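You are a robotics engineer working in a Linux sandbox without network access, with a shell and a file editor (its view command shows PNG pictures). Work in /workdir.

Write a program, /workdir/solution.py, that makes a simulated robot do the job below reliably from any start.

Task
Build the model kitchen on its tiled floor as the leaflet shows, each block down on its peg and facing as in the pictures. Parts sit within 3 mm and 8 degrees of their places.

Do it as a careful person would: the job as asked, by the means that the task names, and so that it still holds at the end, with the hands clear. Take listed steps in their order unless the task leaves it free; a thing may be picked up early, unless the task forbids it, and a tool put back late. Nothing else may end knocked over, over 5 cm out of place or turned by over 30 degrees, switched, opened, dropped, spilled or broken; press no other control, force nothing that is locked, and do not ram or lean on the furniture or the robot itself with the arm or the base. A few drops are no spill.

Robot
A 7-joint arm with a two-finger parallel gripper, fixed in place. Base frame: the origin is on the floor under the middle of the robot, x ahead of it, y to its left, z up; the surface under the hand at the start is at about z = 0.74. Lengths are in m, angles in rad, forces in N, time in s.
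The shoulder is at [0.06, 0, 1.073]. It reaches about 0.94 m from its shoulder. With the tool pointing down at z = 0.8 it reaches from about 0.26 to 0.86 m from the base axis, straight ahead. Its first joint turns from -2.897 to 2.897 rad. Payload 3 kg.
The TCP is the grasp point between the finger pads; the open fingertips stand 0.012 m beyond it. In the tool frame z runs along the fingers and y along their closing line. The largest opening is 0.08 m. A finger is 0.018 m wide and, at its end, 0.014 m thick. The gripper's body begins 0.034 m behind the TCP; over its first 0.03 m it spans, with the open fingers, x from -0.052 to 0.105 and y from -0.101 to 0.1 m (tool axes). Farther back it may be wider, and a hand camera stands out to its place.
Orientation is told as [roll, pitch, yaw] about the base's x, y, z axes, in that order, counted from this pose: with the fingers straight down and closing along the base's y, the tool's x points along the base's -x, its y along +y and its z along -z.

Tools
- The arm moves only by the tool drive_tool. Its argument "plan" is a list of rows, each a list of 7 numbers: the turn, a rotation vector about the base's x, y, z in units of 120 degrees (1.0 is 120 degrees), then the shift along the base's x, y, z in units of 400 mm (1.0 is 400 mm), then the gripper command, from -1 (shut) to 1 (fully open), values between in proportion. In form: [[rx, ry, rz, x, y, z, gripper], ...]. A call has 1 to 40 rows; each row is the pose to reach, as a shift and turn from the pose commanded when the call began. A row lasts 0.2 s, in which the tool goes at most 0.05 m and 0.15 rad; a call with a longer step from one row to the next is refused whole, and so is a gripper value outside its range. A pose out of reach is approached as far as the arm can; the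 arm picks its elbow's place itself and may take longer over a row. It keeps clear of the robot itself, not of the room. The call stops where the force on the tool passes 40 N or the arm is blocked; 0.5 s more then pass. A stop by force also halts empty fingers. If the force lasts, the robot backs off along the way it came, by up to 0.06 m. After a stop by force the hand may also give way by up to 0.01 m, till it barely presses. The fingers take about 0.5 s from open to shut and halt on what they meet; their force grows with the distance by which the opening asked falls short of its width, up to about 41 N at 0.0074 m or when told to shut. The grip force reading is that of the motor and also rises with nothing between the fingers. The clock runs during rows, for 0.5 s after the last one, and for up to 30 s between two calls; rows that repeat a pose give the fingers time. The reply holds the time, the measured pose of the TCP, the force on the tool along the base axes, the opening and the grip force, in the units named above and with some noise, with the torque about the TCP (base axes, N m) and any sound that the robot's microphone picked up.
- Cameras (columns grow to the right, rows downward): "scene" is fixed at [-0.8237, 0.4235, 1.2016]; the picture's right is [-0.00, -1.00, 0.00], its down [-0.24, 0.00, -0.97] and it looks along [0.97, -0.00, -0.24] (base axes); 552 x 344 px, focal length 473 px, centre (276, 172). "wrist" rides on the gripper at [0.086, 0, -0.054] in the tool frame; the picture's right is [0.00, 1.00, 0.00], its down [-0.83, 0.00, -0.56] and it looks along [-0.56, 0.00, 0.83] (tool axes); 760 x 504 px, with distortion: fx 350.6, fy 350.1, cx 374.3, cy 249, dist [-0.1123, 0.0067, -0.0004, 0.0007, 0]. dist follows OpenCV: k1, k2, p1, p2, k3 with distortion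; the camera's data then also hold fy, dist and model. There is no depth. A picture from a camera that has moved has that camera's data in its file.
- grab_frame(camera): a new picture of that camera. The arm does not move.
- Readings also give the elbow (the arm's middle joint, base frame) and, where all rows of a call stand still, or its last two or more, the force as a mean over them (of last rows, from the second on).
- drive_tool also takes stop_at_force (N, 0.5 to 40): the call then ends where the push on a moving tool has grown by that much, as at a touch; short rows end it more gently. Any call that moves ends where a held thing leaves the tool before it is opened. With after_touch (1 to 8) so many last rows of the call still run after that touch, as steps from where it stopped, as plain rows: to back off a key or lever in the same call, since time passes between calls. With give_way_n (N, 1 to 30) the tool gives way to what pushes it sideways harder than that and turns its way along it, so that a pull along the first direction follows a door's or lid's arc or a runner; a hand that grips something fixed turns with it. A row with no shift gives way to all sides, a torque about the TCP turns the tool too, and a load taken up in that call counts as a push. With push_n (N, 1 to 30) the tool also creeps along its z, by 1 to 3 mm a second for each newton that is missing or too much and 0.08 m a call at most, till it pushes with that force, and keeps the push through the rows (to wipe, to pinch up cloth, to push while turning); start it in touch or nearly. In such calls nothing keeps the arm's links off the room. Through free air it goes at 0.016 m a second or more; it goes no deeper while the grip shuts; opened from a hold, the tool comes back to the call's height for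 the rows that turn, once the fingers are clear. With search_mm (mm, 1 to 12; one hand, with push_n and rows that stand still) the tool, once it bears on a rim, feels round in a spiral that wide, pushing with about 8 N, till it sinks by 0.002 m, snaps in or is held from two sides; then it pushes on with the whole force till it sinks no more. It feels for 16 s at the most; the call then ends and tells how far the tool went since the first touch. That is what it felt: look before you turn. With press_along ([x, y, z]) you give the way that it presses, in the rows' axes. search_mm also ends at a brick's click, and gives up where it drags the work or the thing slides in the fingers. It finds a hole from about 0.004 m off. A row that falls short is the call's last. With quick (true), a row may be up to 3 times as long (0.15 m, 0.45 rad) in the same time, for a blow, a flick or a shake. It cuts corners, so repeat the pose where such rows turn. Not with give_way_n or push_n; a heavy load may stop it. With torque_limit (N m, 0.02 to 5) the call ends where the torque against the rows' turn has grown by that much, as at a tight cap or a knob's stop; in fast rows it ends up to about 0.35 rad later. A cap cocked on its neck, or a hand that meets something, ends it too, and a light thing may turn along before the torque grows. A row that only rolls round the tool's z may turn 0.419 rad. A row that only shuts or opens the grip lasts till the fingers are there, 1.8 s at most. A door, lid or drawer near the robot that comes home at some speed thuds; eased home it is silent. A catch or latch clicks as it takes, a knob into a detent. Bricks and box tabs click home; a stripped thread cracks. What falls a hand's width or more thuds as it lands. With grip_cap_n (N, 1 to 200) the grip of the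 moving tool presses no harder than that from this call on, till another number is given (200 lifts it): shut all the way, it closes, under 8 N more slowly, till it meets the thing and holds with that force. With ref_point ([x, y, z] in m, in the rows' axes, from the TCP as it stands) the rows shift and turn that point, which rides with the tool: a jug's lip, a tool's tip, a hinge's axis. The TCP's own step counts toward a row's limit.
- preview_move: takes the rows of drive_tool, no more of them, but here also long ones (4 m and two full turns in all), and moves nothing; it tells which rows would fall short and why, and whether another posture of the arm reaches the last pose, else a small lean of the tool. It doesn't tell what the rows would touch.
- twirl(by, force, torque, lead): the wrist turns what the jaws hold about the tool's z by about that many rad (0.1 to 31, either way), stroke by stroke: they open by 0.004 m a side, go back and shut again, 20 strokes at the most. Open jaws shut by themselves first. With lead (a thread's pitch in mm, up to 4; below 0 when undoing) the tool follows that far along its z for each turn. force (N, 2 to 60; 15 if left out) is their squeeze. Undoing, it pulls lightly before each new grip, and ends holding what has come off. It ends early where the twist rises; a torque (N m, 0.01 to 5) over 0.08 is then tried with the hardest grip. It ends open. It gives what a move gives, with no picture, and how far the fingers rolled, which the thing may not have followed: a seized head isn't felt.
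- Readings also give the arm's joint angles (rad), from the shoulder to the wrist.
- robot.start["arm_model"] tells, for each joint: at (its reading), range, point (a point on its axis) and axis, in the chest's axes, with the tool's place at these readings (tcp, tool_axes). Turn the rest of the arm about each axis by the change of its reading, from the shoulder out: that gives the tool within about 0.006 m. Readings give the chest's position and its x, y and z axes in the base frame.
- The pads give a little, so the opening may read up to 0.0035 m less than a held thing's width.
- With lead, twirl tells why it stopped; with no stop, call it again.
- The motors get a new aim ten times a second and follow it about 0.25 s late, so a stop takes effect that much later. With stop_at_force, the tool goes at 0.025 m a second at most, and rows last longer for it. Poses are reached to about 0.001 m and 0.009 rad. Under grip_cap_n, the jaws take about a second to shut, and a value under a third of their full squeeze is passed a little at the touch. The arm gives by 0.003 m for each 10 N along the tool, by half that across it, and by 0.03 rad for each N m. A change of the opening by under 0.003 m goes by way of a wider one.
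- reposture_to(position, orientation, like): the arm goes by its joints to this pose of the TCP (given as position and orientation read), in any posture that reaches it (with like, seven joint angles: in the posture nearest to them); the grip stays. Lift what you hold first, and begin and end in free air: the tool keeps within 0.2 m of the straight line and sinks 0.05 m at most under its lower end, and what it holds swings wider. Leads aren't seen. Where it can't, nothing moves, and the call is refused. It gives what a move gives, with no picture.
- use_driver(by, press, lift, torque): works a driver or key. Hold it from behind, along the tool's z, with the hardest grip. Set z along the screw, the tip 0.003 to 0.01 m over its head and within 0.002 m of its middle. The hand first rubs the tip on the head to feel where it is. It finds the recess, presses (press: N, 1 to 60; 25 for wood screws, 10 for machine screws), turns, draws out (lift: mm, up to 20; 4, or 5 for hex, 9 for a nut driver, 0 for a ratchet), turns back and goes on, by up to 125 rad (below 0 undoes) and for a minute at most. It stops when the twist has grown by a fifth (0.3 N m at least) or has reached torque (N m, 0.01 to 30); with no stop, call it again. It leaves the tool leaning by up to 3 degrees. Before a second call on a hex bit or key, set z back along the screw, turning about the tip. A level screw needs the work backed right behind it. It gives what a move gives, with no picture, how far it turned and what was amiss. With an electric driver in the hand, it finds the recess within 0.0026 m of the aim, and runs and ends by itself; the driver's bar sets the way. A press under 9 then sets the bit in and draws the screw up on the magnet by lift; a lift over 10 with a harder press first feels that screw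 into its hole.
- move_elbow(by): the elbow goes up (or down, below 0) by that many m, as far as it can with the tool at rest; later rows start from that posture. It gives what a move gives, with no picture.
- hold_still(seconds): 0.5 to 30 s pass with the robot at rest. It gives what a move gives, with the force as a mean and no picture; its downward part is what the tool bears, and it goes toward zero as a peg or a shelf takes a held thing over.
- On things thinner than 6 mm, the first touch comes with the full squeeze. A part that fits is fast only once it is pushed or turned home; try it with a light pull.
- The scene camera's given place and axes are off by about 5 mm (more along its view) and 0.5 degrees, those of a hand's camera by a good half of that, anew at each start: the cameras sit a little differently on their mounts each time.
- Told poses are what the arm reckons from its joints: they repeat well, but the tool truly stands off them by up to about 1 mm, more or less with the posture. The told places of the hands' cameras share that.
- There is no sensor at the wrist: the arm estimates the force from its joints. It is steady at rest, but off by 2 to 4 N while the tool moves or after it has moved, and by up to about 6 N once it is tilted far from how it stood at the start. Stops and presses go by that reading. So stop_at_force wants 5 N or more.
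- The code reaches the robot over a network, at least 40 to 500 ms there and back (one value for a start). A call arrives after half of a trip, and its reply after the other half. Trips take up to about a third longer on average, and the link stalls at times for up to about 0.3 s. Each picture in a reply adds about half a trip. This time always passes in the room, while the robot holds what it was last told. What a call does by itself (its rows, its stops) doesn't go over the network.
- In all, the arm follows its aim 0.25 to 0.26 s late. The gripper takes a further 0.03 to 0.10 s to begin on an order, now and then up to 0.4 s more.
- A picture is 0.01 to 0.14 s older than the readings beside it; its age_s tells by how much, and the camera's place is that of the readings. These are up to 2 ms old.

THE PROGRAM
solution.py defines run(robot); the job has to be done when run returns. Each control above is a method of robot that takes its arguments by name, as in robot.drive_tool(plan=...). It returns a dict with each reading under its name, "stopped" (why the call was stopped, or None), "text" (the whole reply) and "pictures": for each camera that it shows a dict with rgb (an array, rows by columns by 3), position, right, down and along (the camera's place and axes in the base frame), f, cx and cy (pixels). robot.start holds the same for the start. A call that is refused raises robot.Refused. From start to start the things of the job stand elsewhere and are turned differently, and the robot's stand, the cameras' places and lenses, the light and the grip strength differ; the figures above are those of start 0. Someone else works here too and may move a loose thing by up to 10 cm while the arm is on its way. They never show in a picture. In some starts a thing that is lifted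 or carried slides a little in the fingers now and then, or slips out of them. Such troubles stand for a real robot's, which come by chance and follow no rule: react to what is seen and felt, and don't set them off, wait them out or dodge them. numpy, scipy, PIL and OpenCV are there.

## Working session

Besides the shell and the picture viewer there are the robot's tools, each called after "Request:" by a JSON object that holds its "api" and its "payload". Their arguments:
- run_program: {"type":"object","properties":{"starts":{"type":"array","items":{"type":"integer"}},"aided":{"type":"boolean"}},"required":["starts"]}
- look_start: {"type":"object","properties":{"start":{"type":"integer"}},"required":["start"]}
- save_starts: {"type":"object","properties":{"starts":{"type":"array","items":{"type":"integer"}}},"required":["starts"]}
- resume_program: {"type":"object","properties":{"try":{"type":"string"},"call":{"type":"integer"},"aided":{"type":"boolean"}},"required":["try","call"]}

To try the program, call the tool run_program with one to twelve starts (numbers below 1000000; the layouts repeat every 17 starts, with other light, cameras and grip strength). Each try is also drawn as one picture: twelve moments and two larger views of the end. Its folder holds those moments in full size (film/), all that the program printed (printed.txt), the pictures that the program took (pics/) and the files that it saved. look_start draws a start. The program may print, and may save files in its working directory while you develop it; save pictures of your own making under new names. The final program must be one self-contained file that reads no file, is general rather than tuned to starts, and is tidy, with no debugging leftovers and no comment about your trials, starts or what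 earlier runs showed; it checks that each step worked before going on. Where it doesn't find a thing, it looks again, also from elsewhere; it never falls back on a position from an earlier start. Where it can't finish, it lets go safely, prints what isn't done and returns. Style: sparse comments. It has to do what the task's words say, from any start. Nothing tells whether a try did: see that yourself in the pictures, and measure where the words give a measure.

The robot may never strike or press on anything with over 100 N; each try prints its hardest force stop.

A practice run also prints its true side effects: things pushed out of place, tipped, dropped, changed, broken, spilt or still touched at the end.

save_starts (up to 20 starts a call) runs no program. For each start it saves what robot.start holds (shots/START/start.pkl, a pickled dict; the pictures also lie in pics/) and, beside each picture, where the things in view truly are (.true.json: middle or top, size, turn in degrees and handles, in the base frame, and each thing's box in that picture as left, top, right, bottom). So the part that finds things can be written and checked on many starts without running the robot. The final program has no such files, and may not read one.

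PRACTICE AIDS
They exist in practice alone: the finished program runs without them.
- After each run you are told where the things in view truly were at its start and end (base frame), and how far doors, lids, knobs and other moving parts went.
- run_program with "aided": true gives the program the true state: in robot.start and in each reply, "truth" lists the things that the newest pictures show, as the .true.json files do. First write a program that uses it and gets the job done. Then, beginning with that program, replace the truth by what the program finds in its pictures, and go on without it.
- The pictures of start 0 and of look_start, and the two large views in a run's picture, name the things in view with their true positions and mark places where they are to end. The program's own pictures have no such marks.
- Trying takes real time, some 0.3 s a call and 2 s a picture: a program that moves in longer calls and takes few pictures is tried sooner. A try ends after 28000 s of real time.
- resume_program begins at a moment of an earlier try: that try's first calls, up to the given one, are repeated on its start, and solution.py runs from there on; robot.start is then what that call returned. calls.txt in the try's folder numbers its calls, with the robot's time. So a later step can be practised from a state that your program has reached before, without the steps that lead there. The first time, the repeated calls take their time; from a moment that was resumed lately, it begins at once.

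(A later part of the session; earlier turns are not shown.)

Request:
{"api": "run_program", "payload": {"starts": [51,52,54,55,56,58,60,62,63,65,66,67]}}

```text
start 51: the program ran to its end; ended at 1239 s after 558 calls; force stops 0; side effects: none; picture: runs/024_start51/film.png
truly, at the start (base frame, m): model floor middle [0.437, 0.338, 0.76], turned -45.0 degrees; wide drawer block middle [0.128, 0.647, 0.779], turned 165.0 degrees; hob worktop block middle [0.169, 0.429, 0.757], turned -75.0 degrees; splashback block middle [0.413, 0.72, 0.76], turned -111.0 degrees; cooker hood block middle [0.257, 0.742, 0.775], turned -52.0 degrees; low drawer block middle [0.346, 0.228, 0.765], turned -149.0 degrees; double oven block middle [0.334, 0.784, 0.778], turned 89.0 degrees; top cupboard block middle [0.194, 0.725, 0.772], turned -27.0 degrees; tall larder block middle [0.639, 0.094, 0.823], turned -76.0 degrees; low drawer block middle [0.24, 0.489, 0.769], turned -178.0 degrees; coffee machine block middle [0.319, 0.506, 0.788], turned 33.0 degrees; top cupboard block middle [0.442, 0.561, 0.772], turned -171.0 degrees; tall larder block middle [0.713, 0.059, 0.823], turned 73.0 degrees; tall fridge block middle [0.626, -0.019, 0.823], turned -149.0 degrees; island unit block middle [0.762, -0.005, 0.774], turned -45.0 degrees; island unit block middle [0.866, 0.232, 0.773], turned 122.0 degrees
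truly, at the end (base frame, m): model floor middle [0.437, 0.338, 0.76], turned -45.0 degrees; wide drawer block middle [0.496, 0.367, 0.794], turned -45.0 degrees; hob worktop block middle [0.496, 0.367, 0.825], turned -45.0 degrees; splashback block middle [0.505, 0.376, 0.847], turned 135.0 degrees; cooker hood block middle [0.503, 0.374, 0.886], turned -45.0 degrees; low drawer block middle [0.455, 0.407, 0.784], turned -45.0 degrees; double oven block middle [0.455, 0.407, 0.836], turned -45.0 degrees; top cupboard block middle [0.536, 0.326, 0.89], turned -45.0 degrees; tall larder block middle [0.397, 0.466, 0.838], turned -45.0 degrees; low drawer block middle [0.536, 0.327, 0.784], turned -45.0 degrees; coffee machine block middle [0.536, 0.327, 0.836], turned -45.0 degrees; top cupboard block middle [0.455, 0.407, 0.89], turned -45.0 degrees; tall larder block middle [0.565, 0.298, 0.838], turned -45.0 degrees; tall fridge block middle [0.426, 0.436, 0.838], turned -45.0 degrees; island unit block middle [0.417, 0.287, 0.793], turned -45.0 degrees; island unit block middle [0.381, 0.323, 0.793], turned -45.0 degrees
The kitchen is built.
t=1239 cpu=233 pics=147 open=0

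start 52: the program ran to its end; ended at 1408 s after 603 calls; force stops 0; side effects: none; picture: runs/024_start52/film.png
truly, at the start (base frame, m): model floor middle [0.505, 0.333, 0.76], turned -46.0 degrees; wide drawer block middle [0.307, 0.477, 0.779], turned 6.0 degrees; hob worktop block middle [0.181, 0.635, 0.758], turned 47.0 degrees; splashback block middle [0.551, 0.537, 0.77], turned -64.0 degrees; cooker hood block middle [0.227, 0.424, 0.772], turned -112.0 degrees; low drawer block middle [0.49, 0.671, 0.764], turned 26.0 degrees; double oven block middle [0.131, 0.572, 0.788], turned 96.0 degrees; top cupboard block middle [0.234, 0.604, 0.772], turned -152.0 degrees; tall larder block middle [0.861, 0.336, 0.813], turned -83.0 degrees; low drawer block middle [0.236, 0.73, 0.765], turned 12.0 degrees; coffee machine block middle [0.325, 0.769, 0.788], turned -151.0 degrees; top cupboard block middle [0.413, 0.579, 0.772], turned -144.0 degrees; tall larder block middle [0.708, 0.123, 0.823], turned 148.0 degrees; tall fridge block middle [0.652, 0.176, 0.823], turned 140.0 degrees; island unit block middle [0.749, 0.039, 0.778], turned -53.0 degrees; island unit block middle [0.686, -0.008, 0.778], turned 85.0 degrees
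truly, at the end (base frame, m): model floor middle [0.505, 0.333, 0.76], turned -46.0 degrees; wide drawer block middle [0.564, 0.361, 0.794], turned -46.0 degrees; hob worktop block middle [0.563, 0.361, 0.825], turned -45.0 degrees; splashback block middle [0.573, 0.37, 0.847], turned -45.0 degrees; cooker hood block middle [0.57, 0.367, 0.886], turned -45.0 degrees; low drawer block middle [0.524, 0.402, 0.784], turned -45.0 degrees; double oven block middle [0.525, 0.402, 0.836], turned -46.0 degrees; top cupboard block middle [0.604, 0.321, 0.89], turned -46.0 degrees; tall larder block middle [0.467, 0.46, 0.838], turned -46.0 degrees; low drawer block middle [0.604, 0.32, 0.784], turned -45.0 degrees; coffee machine block middle [0.604, 0.32, 0.836], turned -45.0 degrees; top cupboard block middle [0.525, 0.402, 0.89], turned -46.0 degrees; tall larder block middle [0.632, 0.291, 0.838], turned -46.0 degrees; tall fridge block middle [0.496, 0.431, 0.838], turned -46.0 degrees; island unit block middle [0.448, 0.319, 0.793], turned -46.0 degrees; island unit block middle [0.413, 0.356, 0.793], turned -46.0 degrees
The kitchen is built.
t=1407 cpu=244 pics=155 open=0

start 54: the program ran to its end; ended at 2069 s after 938 calls; force stops 0; side effects: none; picture: runs/024_start54/film.png
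truly, at the start (base frame, m): model floor middle [0.402, 0.232, 0.76], turned -45.0 degrees; wide drawer block middle [0.12, 0.311, 0.773], turned -45.0 degrees; hob worktop block middle [0.086, 0.458, 0.758], turned -170.0 degrees; splashback block middle [0.163, 0.438, 0.77], turned 42.0 degrees; cooker hood block middle [0.173, 0.693, 0.751], turned 64.0 degrees; low drawer block middle [0.324, 0.641, 0.759], turned 155.0 degrees; double oven block middle [0.385, 0.584, 0.778], turned -180.0 degrees; top cupboard block middle [0.157, 0.503, 0.772], turned 104.0 degrees; tall larder block middle [0.711, 0.237, 0.813], turned -133.0 degrees; low drawer block middle [0.221, 0.357, 0.769], turned 67.0 degrees; coffee machine block middle [0.105, 0.646, 0.76], turned -27.0 degrees; top cupboard block middle [0.319, 0.448, 0.772], turned 137.0 degrees; tall larder block middle [0.84, 0.122, 0.813], turned 0.0 degrees; tall fridge block middle [0.73, 0.04, 0.823], turned -59.0 degrees; island unit block middle [0.629, -0.096, 0.778], turned 31.0 degrees; island unit block middle [0.627, 0.248, 0.778], turned -65.0 degrees
truly, at the end (base frame, m): model floor middle [0.402, 0.232, 0.76], turned -45.0 degrees; wide drawer block middle [0.46, 0.261, 0.794], turned -45.0 degrees; hob worktop block middle [0.46, 0.261, 0.825], turned -45.0 degrees; splashback block middle [0.469, 0.271, 0.847], turned 135.0 degrees; cooker hood block middle [0.466, 0.268, 0.886], turned -45.0 degrees; low drawer block middle [0.5, 0.221, 0.784], turned -45.0 degrees; double oven block middle [0.42, 0.301, 0.836], turned -45.0 degrees; top cupboard block middle [0.501, 0.222, 0.89], turned -45.0 degrees; tall larder block middle [0.361, 0.36, 0.838], turned -45.0 degrees; low drawer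 block middle [0.42, 0.301, 0.784], turned -45.0 degrees; coffee machine block middle [0.501, 0.222, 0.836], turned -45.0 degrees; top cupboard block middle [0.42, 0.301, 0.89], turned -45.0 degrees; tall larder block middle [0.529, 0.192, 0.838], turned -44.0 degrees; tall fridge block middle [0.391, 0.331, 0.838], turned -45.0 degrees; island unit block middle [0.381, 0.182, 0.793], turned -46.0 degrees; island unit block middle [0.309, 0.254, 0.793], turned -45.0 degrees
Trying again: the low drawer is not where it was.
Trying again: the low drawer slipped out of the fingers.
Trying again: the larder slipped out of the fingers.
Trying again: the larder slipped out of the fingers.
The kitchen is built.
t=2068 cpu=333 pics=251 open=0

start 55: the program ran to its end; ended at 1512 s after 700 calls; force stops 0; side effects: none; picture: runs/024_start55/film.png
truly, at the start (base frame, m): model floor middle [0.402, 0.373, 0.76], turned -45.0 degrees; wide drawer block middle [0.223, 0.663, 0.779], turned -67.0 degrees; hob worktop block middle [0.436, 0.612, 0.758], turned -27.0 degrees; splashback block middle [0.146, 0.792, 0.747], turned 52.0 degrees; cooker hood block middle [0.209, 0.488, 0.775], turned -35.0 degrees; low drawer block middle [0.219, 0.556, 0.769], turned 22.0 degrees; double oven block middle [0.245, 0.844, 0.783], turned -44.0 degrees; top cupboard block middle [0.342, 0.677, 0.772], turned -106.0 degrees; tall larder block middle [0.852, 0.329, 0.76], turned 57.0 degrees; low drawer block middle [0.11, 0.704, 0.769], turned 115.0 degrees; coffee machine block middle [0.094, 0.616, 0.788], turned 116.0 degrees; top cupboard block middle [0.319, 0.79, 0.762], turned -140.0 degrees; tall larder block middle [0.734, 0.411, 0.81],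 turned -145.0 degrees; tall fridge block middle [0.806, -0.003, 0.76], turned 140.0 degrees; island unit block middle [0.788, 0.313, 0.768], turned -122.0 degrees; island unit block middle [0.624, 0.049, 0.778], turned 172.0 degrees
truly, at the end (base frame, m): model floor middle [0.402, 0.373, 0.76], turned -45.0 degrees; wide drawer block middle [0.461, 0.403, 0.794], turned -45.0 degrees; hob worktop block middle [0.46, 0.403, 0.825], turned -45.0 degrees; cooker hood block middle [0.467, 0.409, 0.886], turned -44.0 degrees; low drawer block middle [0.42, 0.443, 0.784], turned -45.0 degrees; double oven block middle [0.42, 0.443, 0.836], turned -45.0 degrees; top cupboard block middle [0.421, 0.443, 0.89], turned -45.0 degrees; tall larder block middle [0.53, 0.333, 0.838], turned -45.0 degrees; low drawer block middle [0.501, 0.363, 0.784], turned -45.0 degrees; coffee machine block middle [0.501, 0.363, 0.836], turned -45.0 degrees; top cupboard block middle [0.501, 0.363, 0.89], turned -45.0 degrees; tall larder block middle [0.362, 0.501, 0.838], turned -45.0 degrees; tall fridge block middle [0.391, 0.472, 0.838], turned -45.0 degrees; island unit block middle [0.382, 0.323, 0.793], turned -44.0 degrees; island unit block middle [0.309, 0.395, 0.793], turned -44.0 degrees; island unit block middle [0.345, 0.359, 0.793], turned -44.0 degrees
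Trying again: the island unit is not where it was.
Trying again: the scale seems out of reach as it lies.
Trying again: the scale seems out of reach as it lies.
Trying again: the scale seems out of reach as it lies.
Trying again: the scale seems out of reach as it lies.
Stopped: no way was found to bring the scale to its place. Not in place: scale.
t=1512 cpu=331 pics=193 open=1

start 56: the program ran to its end; ended at 1418 s after 667 calls; force stops 0; side effects: none; picture: runs/024_start56/film.png
truly, at the start (base frame, m): model floor middle [0.402, 0.373, 0.76], turned -45.0 degrees; wide drawer block middle [0.186, 0.663, 0.779], turned 134.0 degrees; hob worktop block middle [0.088, 0.641, 0.758], turned -148.0 degrees; splashback block middle [0.349, 0.74, 0.76], turned -32.0 degrees; cooker hood block middle [0.317, 0.554, 0.775], turned -10.0 degrees; low drawer block middle [0.084, 0.548, 0.769], turned 43.0 degrees; double oven block middle [0.168, 0.523, 0.788], turned -32.0 degrees; top cupboard block middle [0.028, 0.59, 0.772], turned 146.0 degrees; tall larder block middle [0.788, 0.315, 0.813], turned -29.0 degrees; low drawer block middle [0.114, 0.758, 0.765], turned 69.0 degrees; coffee machine block middle [0.222, 0.806, 0.788], turned 79.0 degrees; top cupboard block middle [0.415, 0.686, 0.768], turned -143.0 degrees; tall larder block middle [0.763, 0.19, 0.823], turned -22.0 degrees; tall fridge block middle [0.612, 0.027, 0.823], turned 87.0 degrees; island unit block middle [0.597, 0.204, 0.778], turned 120.0 degrees; island unit block middle [0.755, 0.373, 0.768], turned -142.0 degrees
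truly, at the end (base frame, m): model floor middle [0.402, 0.373, 0.76], turned -45.0 degrees; wide drawer block middle [0.46, 0.403, 0.794], turned -45.0 degrees; hob worktop block middle [0.46, 0.403, 0.825], turned -45.0 degrees; splashback block middle [0.469, 0.413, 0.847], turned 135.0 degrees; cooker hood block middle [0.466, 0.41, 0.886], turned -45.0 degrees; low drawer block middle [0.42, 0.443, 0.784], turned -45.0 degrees; double oven block middle [0.42, 0.443, 0.836], turned -45.0 degrees; top cupboard block middle [0.501, 0.362, 0.89], turned -45.0 degrees; tall larder block middle [0.362, 0.501, 0.838], turned -45.0 degrees; low drawer block middle [0.5, 0.362, 0.784], turned -45.0 degrees; coffee machine block middle [0.501, 0.362, 0.836], turned -45.0 degrees; top cupboard block middle [0.42, 0.443, 0.89], turned -45.0 degrees; tall larder block middle [0.529, 0.334, 0.838], turned -45.0 degrees; tall fridge block middle [0.391, 0.472, 0.838], turned -45.0 degrees; island unit block middle [0.309, 0.395, 0.793], turned -45.0 degrees; island unit block middle [0.346, 0.359, 0.793], turned -45.0 degrees
Trying again: the arm did not get where it was sent.
Trying again: the island unit could not be reached.
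The kitchen is built.
t=1418 cpu=254 pics=170 open=0

start 58: the program ran to its end; ended at 1620 s after 729 calls; force stops 0; side effects: none; picture: runs/024_start58/film.png
truly, at the start (base frame, m): model floor middle [0.472, 0.303, 0.76], turned -45.0 degrees; wide drawer block middle [0.298, 0.415, 0.779], turned -145.0 degrees; hob worktop block middle [0.115, 0.511, 0.758], turned -174.0 degrees; splashback block middle [0.215, 0.696, 0.768], turned -77.0 degrees; cooker hood block middle [0.295, 0.531, 0.775], turned 170.0 degrees; low drawer block middle [0.491, 0.526, 0.769], turned 122.0 degrees; double oven block middle [0.441, 0.703, 0.76], turned 165.0 degrees; top cupboard block middle [0.315, 0.728, 0.772], turned -96.0 degrees; tall larder block middle [0.668, 0.011, 0.823], turned 75.0 degrees; low drawer block middle [0.272, 0.777, 0.759], turned -144.0 degrees; coffee machine block middle [0.378, 0.513, 0.788], turned -45.0 degrees; top cupboard block middle [0.194, 0.45, 0.772], turned -116.0 degrees; tall larder block middle [0.824, 0.04, 0.823], turned 158.0 degrees; tall fridge block middle [0.808, 0.129, 0.823], turned 141.0 degrees; island unit block middle [0.732, -0.05, 0.778], turned -60.0 degrees; island unit block middle [0.841, 0.281, 0.768], turned -100.0 degrees
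truly, at the end (base frame, m): model floor middle [0.472, 0.303, 0.76], turned -45.0 degrees; wide drawer block middle [0.531, 0.332, 0.794], turned -45.0 degrees; hob worktop block middle [0.532, 0.332, 0.825], turned -45.0 degrees; splashback block middle [0.541, 0.341, 0.847], turned -45.0 degrees; cooker hood block middle [0.539, 0.338, 0.886], turned -45.0 degrees; low drawer block middle [0.49, 0.373, 0.784], turned -45.0 degrees; double oven block middle [0.49, 0.373, 0.836], turned -45.0 degrees; top cupboard block middle [0.571, 0.291, 0.89], turned -45.0 degrees; tall larder block middle [0.433, 0.43, 0.838], turned -45.0 degrees; low drawer block middle [0.571, 0.291, 0.784], turned -45.0 degrees; coffee machine block middle [0.571, 0.291, 0.836], turned -45.0 degrees; top cupboard block middle [0.491, 0.373, 0.89], turned -45.0 degrees; tall larder block middle [0.6, 0.263, 0.838], turned -45.0 degrees; tall fridge block middle [0.462, 0.401, 0.838], turned -45.0 degrees; island unit block middle [0.452, 0.252, 0.793], turned -45.0 degrees; island unit block middle [0.416, 0.288, 0.793], turned -45.0 degrees
Trying again: the wide drawer is not where it was.
Trying again: the oven slid too far in the fingers.
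Trying again: the oven slipped out of the fingers.
Trying again: the island unit slipped out of the fingers.
The kitchen is built.
t=1620 cpu=286 pics=193 open=0

start 60: the program ran to its end; ended at 1228 s after 602 calls; force stops 5, the hardest at 47 N; side effects: model island1 on the floor; picture: runs/024_start60/film.png
truly, at the start (base frame, m): model floor middle [0.472, 0.232, 0.76], turned -45.0 degrees; wide drawer block middle [0.346, 0.503, 0.779], turned -50.0 degrees; hob worktop block middle [0.265, 0.443, 0.758], turned 137.0 degrees; splashback block middle [0.264, 0.22, 0.747], turned 164.0 degrees; cooker hood block middle [0.39, 0.674, 0.765], turned 135.0 degrees; low drawer block middle [0.445, 0.619, 0.759], turned 75.0 degrees; double oven block middle [0.417, 0.549, 0.788], turned -153.0 degrees; top cupboard block middle [0.233, 0.58, 0.772], turned -58.0 degrees; tall larder block middle [0.878, 0.273, 0.76], turned 142.0 degrees; low drawer block middle [0.149, 0.405, 0.769], turned 4.0 degrees; coffee machine block middle [0.173, 0.518, 0.788], turned 144.0 degrees; top cupboard block middle [0.461, 0.436, 0.772], turned 55.0 degrees; tall larder block middle [0.537, 0.016, 0.823], turned -45.0 degrees; tall fridge block middle [0.822, -0.002, 0.823], turned 74.0 degrees; island unit block middle [0.654, -0.086, 0.778], turned 130.0 degrees; island unit block middle [0.637, 0.006, 0.778], turned -44.0 degrees
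truly, at the end (base frame, m): model floor middle [0.471, 0.233, 0.76], turned -45.0 degrees; wide drawer block middle [0.53, 0.263, 0.794], turned -45.0 degrees; hob worktop block middle [0.53, 0.263, 0.825], turned -45.0 degrees; splashback block middle [0.539, 0.272, 0.847], turned 135.0 degrees; cooker hood block middle [0.536, 0.27, 0.886], turned -46.0 degrees; low drawer block middle [0.49, 0.303, 0.784], turned -45.0 degrees; double oven block middle [0.49, 0.304, 0.836], turned -45.0 degrees; top cupboard block middle [0.387, 0.279, 0.788], turned -124.0 degrees; tall larder block middle [0.599, 0.193, 0.838], turned -45.0 degrees; low drawer block middle [0.57, 0.222, 0.784], turned -45.0 degrees; coffee machine block middle [0.57, 0.222, 0.836], turned -47.0 degrees; top cupboard block middle [0.49, 0.303, 0.89], turned -45.0 degrees; tall larder block middle [0.432, 0.361, 0.838], turned -45.0 degrees; tall fridge block middle [0.461, 0.332, 0.838], turned -45.0 degrees; island unit block middle [0.654, -0.085, 0.778], turned 130.0 degrees; island unit block middle [0.783, 0.021, 0.778], turned -135.0 degrees
Trying again: the cupboard is no longer where it was.
Trying again: the arm did not get where it was sent.
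Trying again: the arm did not get where it was sent.
Trying again: the arm did not get where it was sent.
Trying again: the arm did not get where it was sent.
Trying again: the arm did not get where it was sent.
Stopped: DEV abort. Not in place: island unit, island unit, island unit, island top, tap, scale.
t=1228 cpu=286 pics=154 open=6

start 62: the program ran to its end; ended at 1546 s after 698 calls; force stops 0; side effects: none; picture: runs/024_start62/film.png
truly, at the start (base frame, m): model floor middle [0.402, 0.444, 0.76], turned -45.0 degrees; wide drawer block middle [0.219, 0.54, 0.779], turned 59.0 degrees; hob worktop block middle [0.151, 0.683, 0.758], turned -152.0 degrees; splashback block middle [0.29, 0.352, 0.76], turned -46.0 degrees; cooker hood block middle [0.024, 0.605, 0.765], turned 134.0 degrees; low drawer block middle [0.247, 0.638, 0.769], turned -20.0 degrees; double oven block middle [0.496, 0.589, 0.788], turned 177.0 degrees; top cupboard block middle [0.115, 0.762, 0.772], turned -119.0 degrees; tall larder block middle [0.741, 0.478, 0.81], turned -41.0 degrees; low drawer block middle [0.187, 0.788, 0.769], turned -23.0 degrees; coffee machine block middle [0.06, 0.716, 0.788], turned -163.0 degrees; top cupboard block middle [0.469, 0.694, 0.767], turned -72.0 degrees; tall larder block middle [0.574, 0.516, 0.823], turned 43.0 degrees; tall fridge block middle [0.885, 0.146, 0.76], turned -131.0 degrees; island unit block middle [0.652, 0.266, 0.778], turned -149.0 degrees; island unit block middle [0.802, 0.325, 0.778], turned -162.0 degrees
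truly, at the end (base frame, m): model floor middle [0.402, 0.444, 0.76], turned -45.0 degrees; wide drawer block middle [0.46, 0.474, 0.794], turned -45.0 degrees; hob worktop block middle [0.46, 0.474, 0.825], turned -45.0 degrees; splashback block middle [0.469, 0.483, 0.847], turned -45.0 degrees; cooker hood block middle [0.467, 0.481, 0.886], turned -45.0 degrees; low drawer block middle [0.42, 0.514, 0.784], turned -45.0 degrees; double oven block middle [0.42, 0.514, 0.836], turned -45.0 degrees; top cupboard block middle [0.5, 0.434, 0.89], turned -44.0 degrees; tall larder block middle [0.529, 0.404, 0.838], turned -45.0 degrees; low drawer block middle [0.5, 0.434, 0.784], turned -44.0 degrees; coffee machine block middle [0.5, 0.434, 0.836], turned -44.0 degrees; top cupboard block middle [0.42, 0.514, 0.89], turned -45.0 degrees; tall larder block middle [0.362, 0.571, 0.838], turned -45.0 degrees; tall fridge block middle [0.391, 0.542, 0.838], turned -45.0 degrees; island unit block middle [0.345, 0.43, 0.793], turned -45.0 degrees; island unit block middle [0.382, 0.394, 0.793], turned -45.0 degrees
Trying again: the island unit did not go down.
Trying again: the island top lies otherwise than it seemed.
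Trying again: the island top seems out of reach as it lies.
Trying again: the island top seems out of reach as it lies.
Trying again: the island top lies otherwise than it seemed.
The kitchen is built.
t=1545 cpu=276 pics=184 open=0

start 63: the program ran to its end; ended at 1210 s after 548 calls; force stops 0; side effects: none; picture: runs/024_start63/film.png
truly, at the start (base frame, m): model floor middle [0.366, 0.338, 0.76], turned -45.0 degrees; wide drawer block middle [0.158, 0.448, 0.779], turned -50.0 degrees; hob worktop block middle [0.006, 0.567, 0.758], turned -30.0 degrees; splashback block middle [0.148, 0.638, 0.77], turned -101.0 degrees; cooker hood block middle [0.366, 0.549, 0.775], turned 24.0 degrees; low drawer block middle [0.132, 0.73, 0.769], turned 97.0 degrees; double oven block middle [0.243, 0.638, 0.788], turned -161.0 degrees; top cupboard block middle [0.354, 0.709, 0.762], turned -178.0 degrees; tall larder block middle [0.619, 0.355, 0.823], turned 87.0 degrees; low drawer block middle [0.075, 0.475, 0.769], turned -56.0 degrees; coffee machine block middle [0.174, 0.526, 0.788], turned 5.0 degrees; top cupboard block middle [0.247, 0.78, 0.762], turned 41.0 degrees; tall larder block middle [0.659, 0.195, 0.823], turned 39.0 degrees; tall fridge block middle [0.646, 0.275, 0.823], turned 65.0 degrees; island unit block middle [0.745, 0.296, 0.768], turned 21.0 degrees; island unit block middle [0.53, 0.209, 0.778], turned 122.0 degrees
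truly, at the end (base frame, m): model floor middle [0.366, 0.338, 0.76], turned -45.0 degrees; wide drawer block middle [0.425, 0.367, 0.794], turned -45.0 degrees; hob worktop block middle [0.425, 0.367, 0.825], turned -45.0 degrees; splashback block middle [0.434, 0.376, 0.847], turned 135.0 degrees; cooker hood block middle [0.432, 0.373, 0.886], turned -45.0 degrees; low drawer block middle [0.465, 0.327, 0.784], turned -45.0 degrees; double oven block middle [0.385, 0.408, 0.836], turned -45.0 degrees; top cupboard block middle [0.386, 0.408, 0.89], turned 45.0 degrees; tall larder block middle [0.326, 0.466, 0.838], turned -44.0 degrees; low drawer block middle [0.385, 0.408, 0.784], turned -45.0 degrees; coffee machine block middle [0.465, 0.327, 0.836], turned -44.0 degrees; top cupboard block middle [0.465, 0.327, 0.89], turned -45.0 degrees; tall larder block middle [0.494, 0.298, 0.838], turned -45.0 degrees; tall fridge block middle [0.356, 0.437, 0.838], turned -45.0 degrees; island unit block middle [0.31, 0.324, 0.793], turned -45.0 degrees; island unit block middle [0.273, 0.36, 0.793], turned -45.0 degrees
The kitchen is built.
t=1210 cpu=293 pics=149 open=0

start 65: the program ran to its end; ended at 1787 s after 744 calls; force stops 0; side effects: none; picture: runs/024_start65/film.png
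truly, at the start (base frame, m): model floor middle [0.455, 0.37, 0.76], turned -44.0 degrees; wide drawer block middle [0.255, 0.448, 0.779], turned -158.0 degrees; hob worktop block middle [0.144, 0.667, 0.758], turned -139.0 degrees; splashback block middle [0.192, 0.595, 0.77], turned -99.0 degrees; cooker hood block middle [0.341, 0.712, 0.775], turned -5.0 degrees; low drawer block middle [0.46, 0.715, 0.759], turned 124.0 degrees; double oven block middle [0.176, 0.496, 0.788], turned 140.0 degrees; top cupboard block middle [0.255, 0.645, 0.772], turned -109.0 degrees; tall larder block middle [0.759, 0.056, 0.823], turned 55.0 degrees; low drawer block middle [0.195, 0.781, 0.764], turned -131.0 degrees; coffee machine block middle [0.265, 0.749, 0.788], turned 72.0 degrees; top cupboard block middle [0.412, 0.796, 0.762], turned 36.0 degrees; tall larder block middle [0.662, 0.39, 0.823], turned 178.0 degrees; tall fridge block middle [0.932, 0.08, 0.76], turned -73.0 degrees; island unit block middle [0.606, 0.185, 0.778], turned 54.0 degrees; island unit block middle [0.794, 0.141, 0.778], turned 29.0 degrees
truly, at the end (base frame, m): model floor middle [0.455, 0.37, 0.76], turned -44.0 degrees; wide drawer block middle [0.513, 0.401, 0.794], turned -43.0 degrees; hob worktop block middle [0.513, 0.401, 0.825], turned -44.0 degrees; splashback block middle [0.522, 0.41, 0.847], turned -44.0 degrees; cooker hood block middle [0.519, 0.407, 0.886], turned -44.0 degrees; low drawer block middle [0.471, 0.44, 0.784], turned -43.0 degrees; double oven block middle [0.471, 0.44, 0.836], turned -44.0 degrees; top cupboard block middle [0.472, 0.44, 0.89], turned -43.0 degrees; tall larder block middle [0.583, 0.333, 0.838], turned -44.0 degrees; low drawer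 block middle [0.554, 0.361, 0.784], turned -44.0 degrees; coffee machine block middle [0.554, 0.361, 0.836], turned -44.0 degrees; top cupboard block middle [0.554, 0.361, 0.89], turned -44.0 degrees; tall larder block middle [0.412, 0.496, 0.838], turned -44.0 degrees; tall fridge block middle [0.441, 0.468, 0.838], turned -44.0 degrees; island unit block middle [0.362, 0.39, 0.793], turned -44.0 degrees; island unit block middle [0.398, 0.354, 0.793], turned -44.0 degrees
Trying again: the tap did not go down.
The kitchen is built.
t=1786 cpu=267 pics=188 open=0

start 66: the program ran to its end; ended at 1351 s after 657 calls; force stops 0; side effects: none; picture: runs/024_start66/film.png
truly, at the start (base frame, m): model floor middle [0.366, 0.409, 0.76], turned -45.0 degrees; wide drawer block middle [0.323, 0.771, 0.769], turned -38.0 degrees; hob worktop block middle [0.081, 0.567, 0.758], turned 54.0 degrees; splashback block middle [0.402, 0.675, 0.76], turned 136.0 degrees; cooker hood block middle [0.064, 0.669, 0.775], turned -61.0 degrees; low drawer block middle [0.112, 0.467, 0.766], turned -9.0 degrees; double oven block middle [0.183, 0.834, 0.788], turned -16.0 degrees; top cupboard block middle [0.092, 0.806, 0.762], turned -52.0 degrees; tall larder block middle [0.75, 0.117, 0.813], turned 121.0 degrees; low drawer block middle [0.367, 0.622, 0.769], turned 72.0 degrees; coffee machine block middle [0.313, 0.665, 0.788], turned 19.0 degrees; top cupboard block middle [0.228, 0.658, 0.772], turned 71.0 degrees; tall larder block middle [0.806, 0.405, 0.76], turned -128.0 degrees; tall fridge block middle [0.516, 0.136, 0.823], turned 19.0 degrees; island unit block middle [0.662, 0.418, 0.775], turned 103.0 degrees; island unit block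 middle [0.463, 0.183, 0.778], turned 21.0 degrees
truly, at the end (base frame, m): model floor middle [0.366, 0.409, 0.76], turned -45.0 degrees; wide drawer block middle [0.425, 0.438, 0.794], turned -45.0 degrees; hob worktop block middle [0.425, 0.438, 0.825], turned -46.0 degrees; splashback block middle [0.434, 0.447, 0.847], turned 134.0 degrees; cooker hood block middle [0.431, 0.444, 0.886], turned -46.0 degrees; low drawer block middle [0.465, 0.398, 0.784], turned -45.0 degrees; double oven block middle [0.385, 0.478, 0.836], turned -46.0 degrees; top cupboard block middle [0.465, 0.399, 0.89], turned -45.0 degrees; tall larder block middle [0.326, 0.536, 0.838], turned -45.0 degrees; low drawer block middle [0.384, 0.478, 0.784], turned -46.0 degrees; coffee machine block middle [0.465, 0.398, 0.836], turned -45.0 degrees; top cupboard block middle [0.385, 0.478, 0.89], turned -45.0 degrees; tall larder block middle [0.494, 0.369, 0.838], turned -45.0 degrees; tall fridge block middle [0.355, 0.507, 0.838], turned -45.0 degrees; island unit block middle [0.309, 0.395, 0.793], turned -45.0 degrees; island unit block middle [0.274, 0.431, 0.793], turned -45.0 degrees
Trying again: the tap does not sit right.
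The kitchen is built.
t=1350 cpu=255 pics=167 open=0

start 67: the program ran to its end; ended at 1530 s after 738 calls; force stops 0; side effects: none; picture: runs/024_start67/film.png
truly, at the start (base frame, m): model floor middle [0.472, 0.303, 0.76], turned -45.0 degrees; wide drawer block middle [0.246, 0.375, 0.779], turned 37.0 degrees; hob worktop block middle [0.12, 0.503, 0.758], turned 157.0 degrees; splashback block middle [0.182, 0.459, 0.77], turned 72.0 degrees; cooker hood block middle [0.469, 0.638, 0.751], turned 128.0 degrees; low drawer block middle [0.385, 0.719, 0.759], turned 90.0 degrees; double oven block middle [0.316, 0.548, 0.788], turned -117.0 degrees; top cupboard block middle [0.162, 0.648, 0.769], turned 89.0 degrees; tall larder block middle [0.588, 0.087, 0.823], turned -47.0 degrees; low drawer block middle [0.405, 0.507, 0.769], turned -90.0 degrees; coffee machine block middle [0.316, 0.661, 0.788], turned 128.0 degrees; top cupboard block middle [0.225, 0.725, 0.767], turned -84.0 degrees; tall larder block middle [0.815, 0.012, 0.823], turned -101.0 degrees; tall fridge block middle [0.877, 0.238, 0.813], turned 2.0 degrees; island unit block middle [0.668, 0.322, 0.778], turned -93.0 degrees; island unit block middle [0.673, -0.03, 0.778], turned -109.0 degrees
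truly, at the end (base frame, m): model floor middle [0.472, 0.303, 0.76], turned -45.0 degrees; wide drawer block middle [0.531, 0.332, 0.794], turned -45.0 degrees; hob worktop block middle [0.531, 0.332, 0.825], turned -45.0 degrees; splashback block middle [0.54, 0.342, 0.847], turned 135.0 degrees; cooker hood block middle [0.537, 0.339, 0.886], turned -45.0 degrees; low drawer block middle [0.571, 0.292, 0.784], turned -45.0 degrees; double oven block middle [0.49, 0.373, 0.836], turned -45.0 degrees; top cupboard block middle [0.49, 0.373, 0.89], turned -45.0 degrees; tall larder block middle [0.432, 0.431, 0.838], turned -45.0 degrees; low drawer block middle [0.49, 0.372, 0.784], turned -45.0 degrees; coffee machine block middle [0.571, 0.292, 0.836], turned -45.0 degrees; top cupboard block middle [0.571, 0.293, 0.89], turned -45.0 degrees; tall larder block middle [0.6, 0.263, 0.838], turned -45.0 degrees; tall fridge block middle [0.461, 0.401, 0.838], turned -45.0 degrees; island unit block middle [0.38, 0.324, 0.793], turned -45.0 degrees; island unit block middle [0.452, 0.253, 0.793], turned -44.0 degrees
Trying again: the cupboard slipped out of the fingers.
Trying again: the tap seems out of reach as it lies.
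The kitchen is built.
t=1530 cpu=273 pics=195 open=0
```

```bash
cd /workdir; cat dev/ends.py; python3 dev/ends.py 024
```

```text
# usage: ends.py RUN...  : close-ups of the finished kitchen and offsets measured in the last pictures
exec(open("/workdir/dev/runlib.py").read())
ims=[]
for d in sorted(f for a in sys.argv[1:] for f in glob.glob(f'/workdir/runs/{a}*')):
    name=d.split('/')[-1]; R=Run(name); n=max(R.states); sc=R.scene(n)
    if sc.open_slots(): print(name,'open',len(sc.open_slots())); continue
    V=[R.view(k) for k in range(n-3,n+1)]; o=[]
    floor=fit(Outline(FLOOR+solids(sc.built()).moved(inverse(sc.bench.floor)),.003,TILE_LINES),sc.bench.floor,V[1:],Boxes(),(5,3,2),SNUG)
    for p in sc.built()[0:]:
        if p.kind in (ISLAND,ISLAND_TOP,TAP,SCALE):
            place=floor@p.slot.T; oth=sc.occluders(p)
            T=fit(p.kind.outline,place,V[1:],oth,(6,4,3,2),np.repeat([.003,.15],3)); D=inverse(place)@T
            o.append(f"{p.kind.name[-4:]} {np.linalg.norm(D[:3,3])*1000:.1f}mm {math.degrees(np.linalg.norm(turn_vector(D[:3,:3]))):.0f}d {agreement(p.kind.outline,T,V[1:],oth)[0]:.2f}")
    print(name,' | '.join(o))
    a=zoom(V[2],apply(floor,(-.03,-.05,.05)),.095,380); cv2.putText(a,name,(4,16),0,.55,(255,0,0),2); ims.append(a)
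save(sheet(ims,4))
024_start51 unit 1.2mm 1d 0.55 | unit 0.4mm 1d 0.69 | unit 0.5mm 1d 0.64 |  top 0.7mm 0d 0.82 | tap 1.1mm 2d 0.73 | cale 0.9mm 1d 0.88
024_start52 unit 1.0mm 3d 0.53 | unit 0.7mm 1d 0.68 | unit 0.3mm 1d 0.60 |  top 0.5mm 0d 0.82 | tap 1.2mm 2d 0.73 | cale 0.7mm 1d 0.87
024_start54 unit 0.8mm 1d 0.61 | unit 0.9mm 1d 0.66 | unit 0.4mm 1d 0.69 |  top 0.5mm 0d 0.85 | tap 1.1mm 1d 0.73 | cale 1.0mm 1d 0.89
024_start55 open 1
024_start56 unit 1.8mm 6d 0.56 | unit 1.3mm 1d 0.78 | unit 2.6mm 1d 0.67 |  top 0.7mm 0d 0.80 | tap 1.5mm 1d 0.70 | cale 0.8mm 1d 0.88
024_start58 unit 1.0mm 2d 0.49 | unit 0.9mm 1d 0.74 | unit 1.4mm 2d 0.64 |  top 0.5mm 0d 0.79 | tap 1.1mm 2d 0.74 | cale 0.4mm 1d 0.85
024_start60 open 6
024_start62 unit 1.0mm 2d 0.54 | unit 0.5mm 2d 0.70 | unit 0.7mm 1d 0.62 |  top 0.4mm 0d 0.84 | tap 0.4mm 2d 0.74 | cale 0.7mm 1d 0.89
024_start63 unit 1.6mm 5d 0.41 | unit 0.9mm 2d 0.50 | unit 3.0mm 2d 0.51 |  top 0.4mm 0d 0.68 | tap 1.2mm 1d 0.64 | cale 0.6mm 1d 0.83
024_start65 unit 1.2mm 1d 0.51 | unit 0.2mm 1d 0.67 | unit 0.9mm 1d 0.62 |  top 0.3mm 0d 0.76 | tap 1.3mm 3d 0.67 | cale 0.9mm 2d 0.87
024_start66 unit 0.7mm 1d 0.63 | unit 0.2mm 1d 0.66 | unit 1.5mm 1d 0.68 |  top 0.3mm 0d 0.81 | tap 1.4mm 3d 0.74 | cale 0.5mm 2d 0.89
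024_start67 unit 1.3mm 1d 0.58 | unit 0.7mm 1d 0.76 | unit 3.3mm 1d 0.64 |  top 0.3mm 0d 0.80 | tap 0.8mm 2d 0.72 | cale 1.0mm 1d 0.89
```

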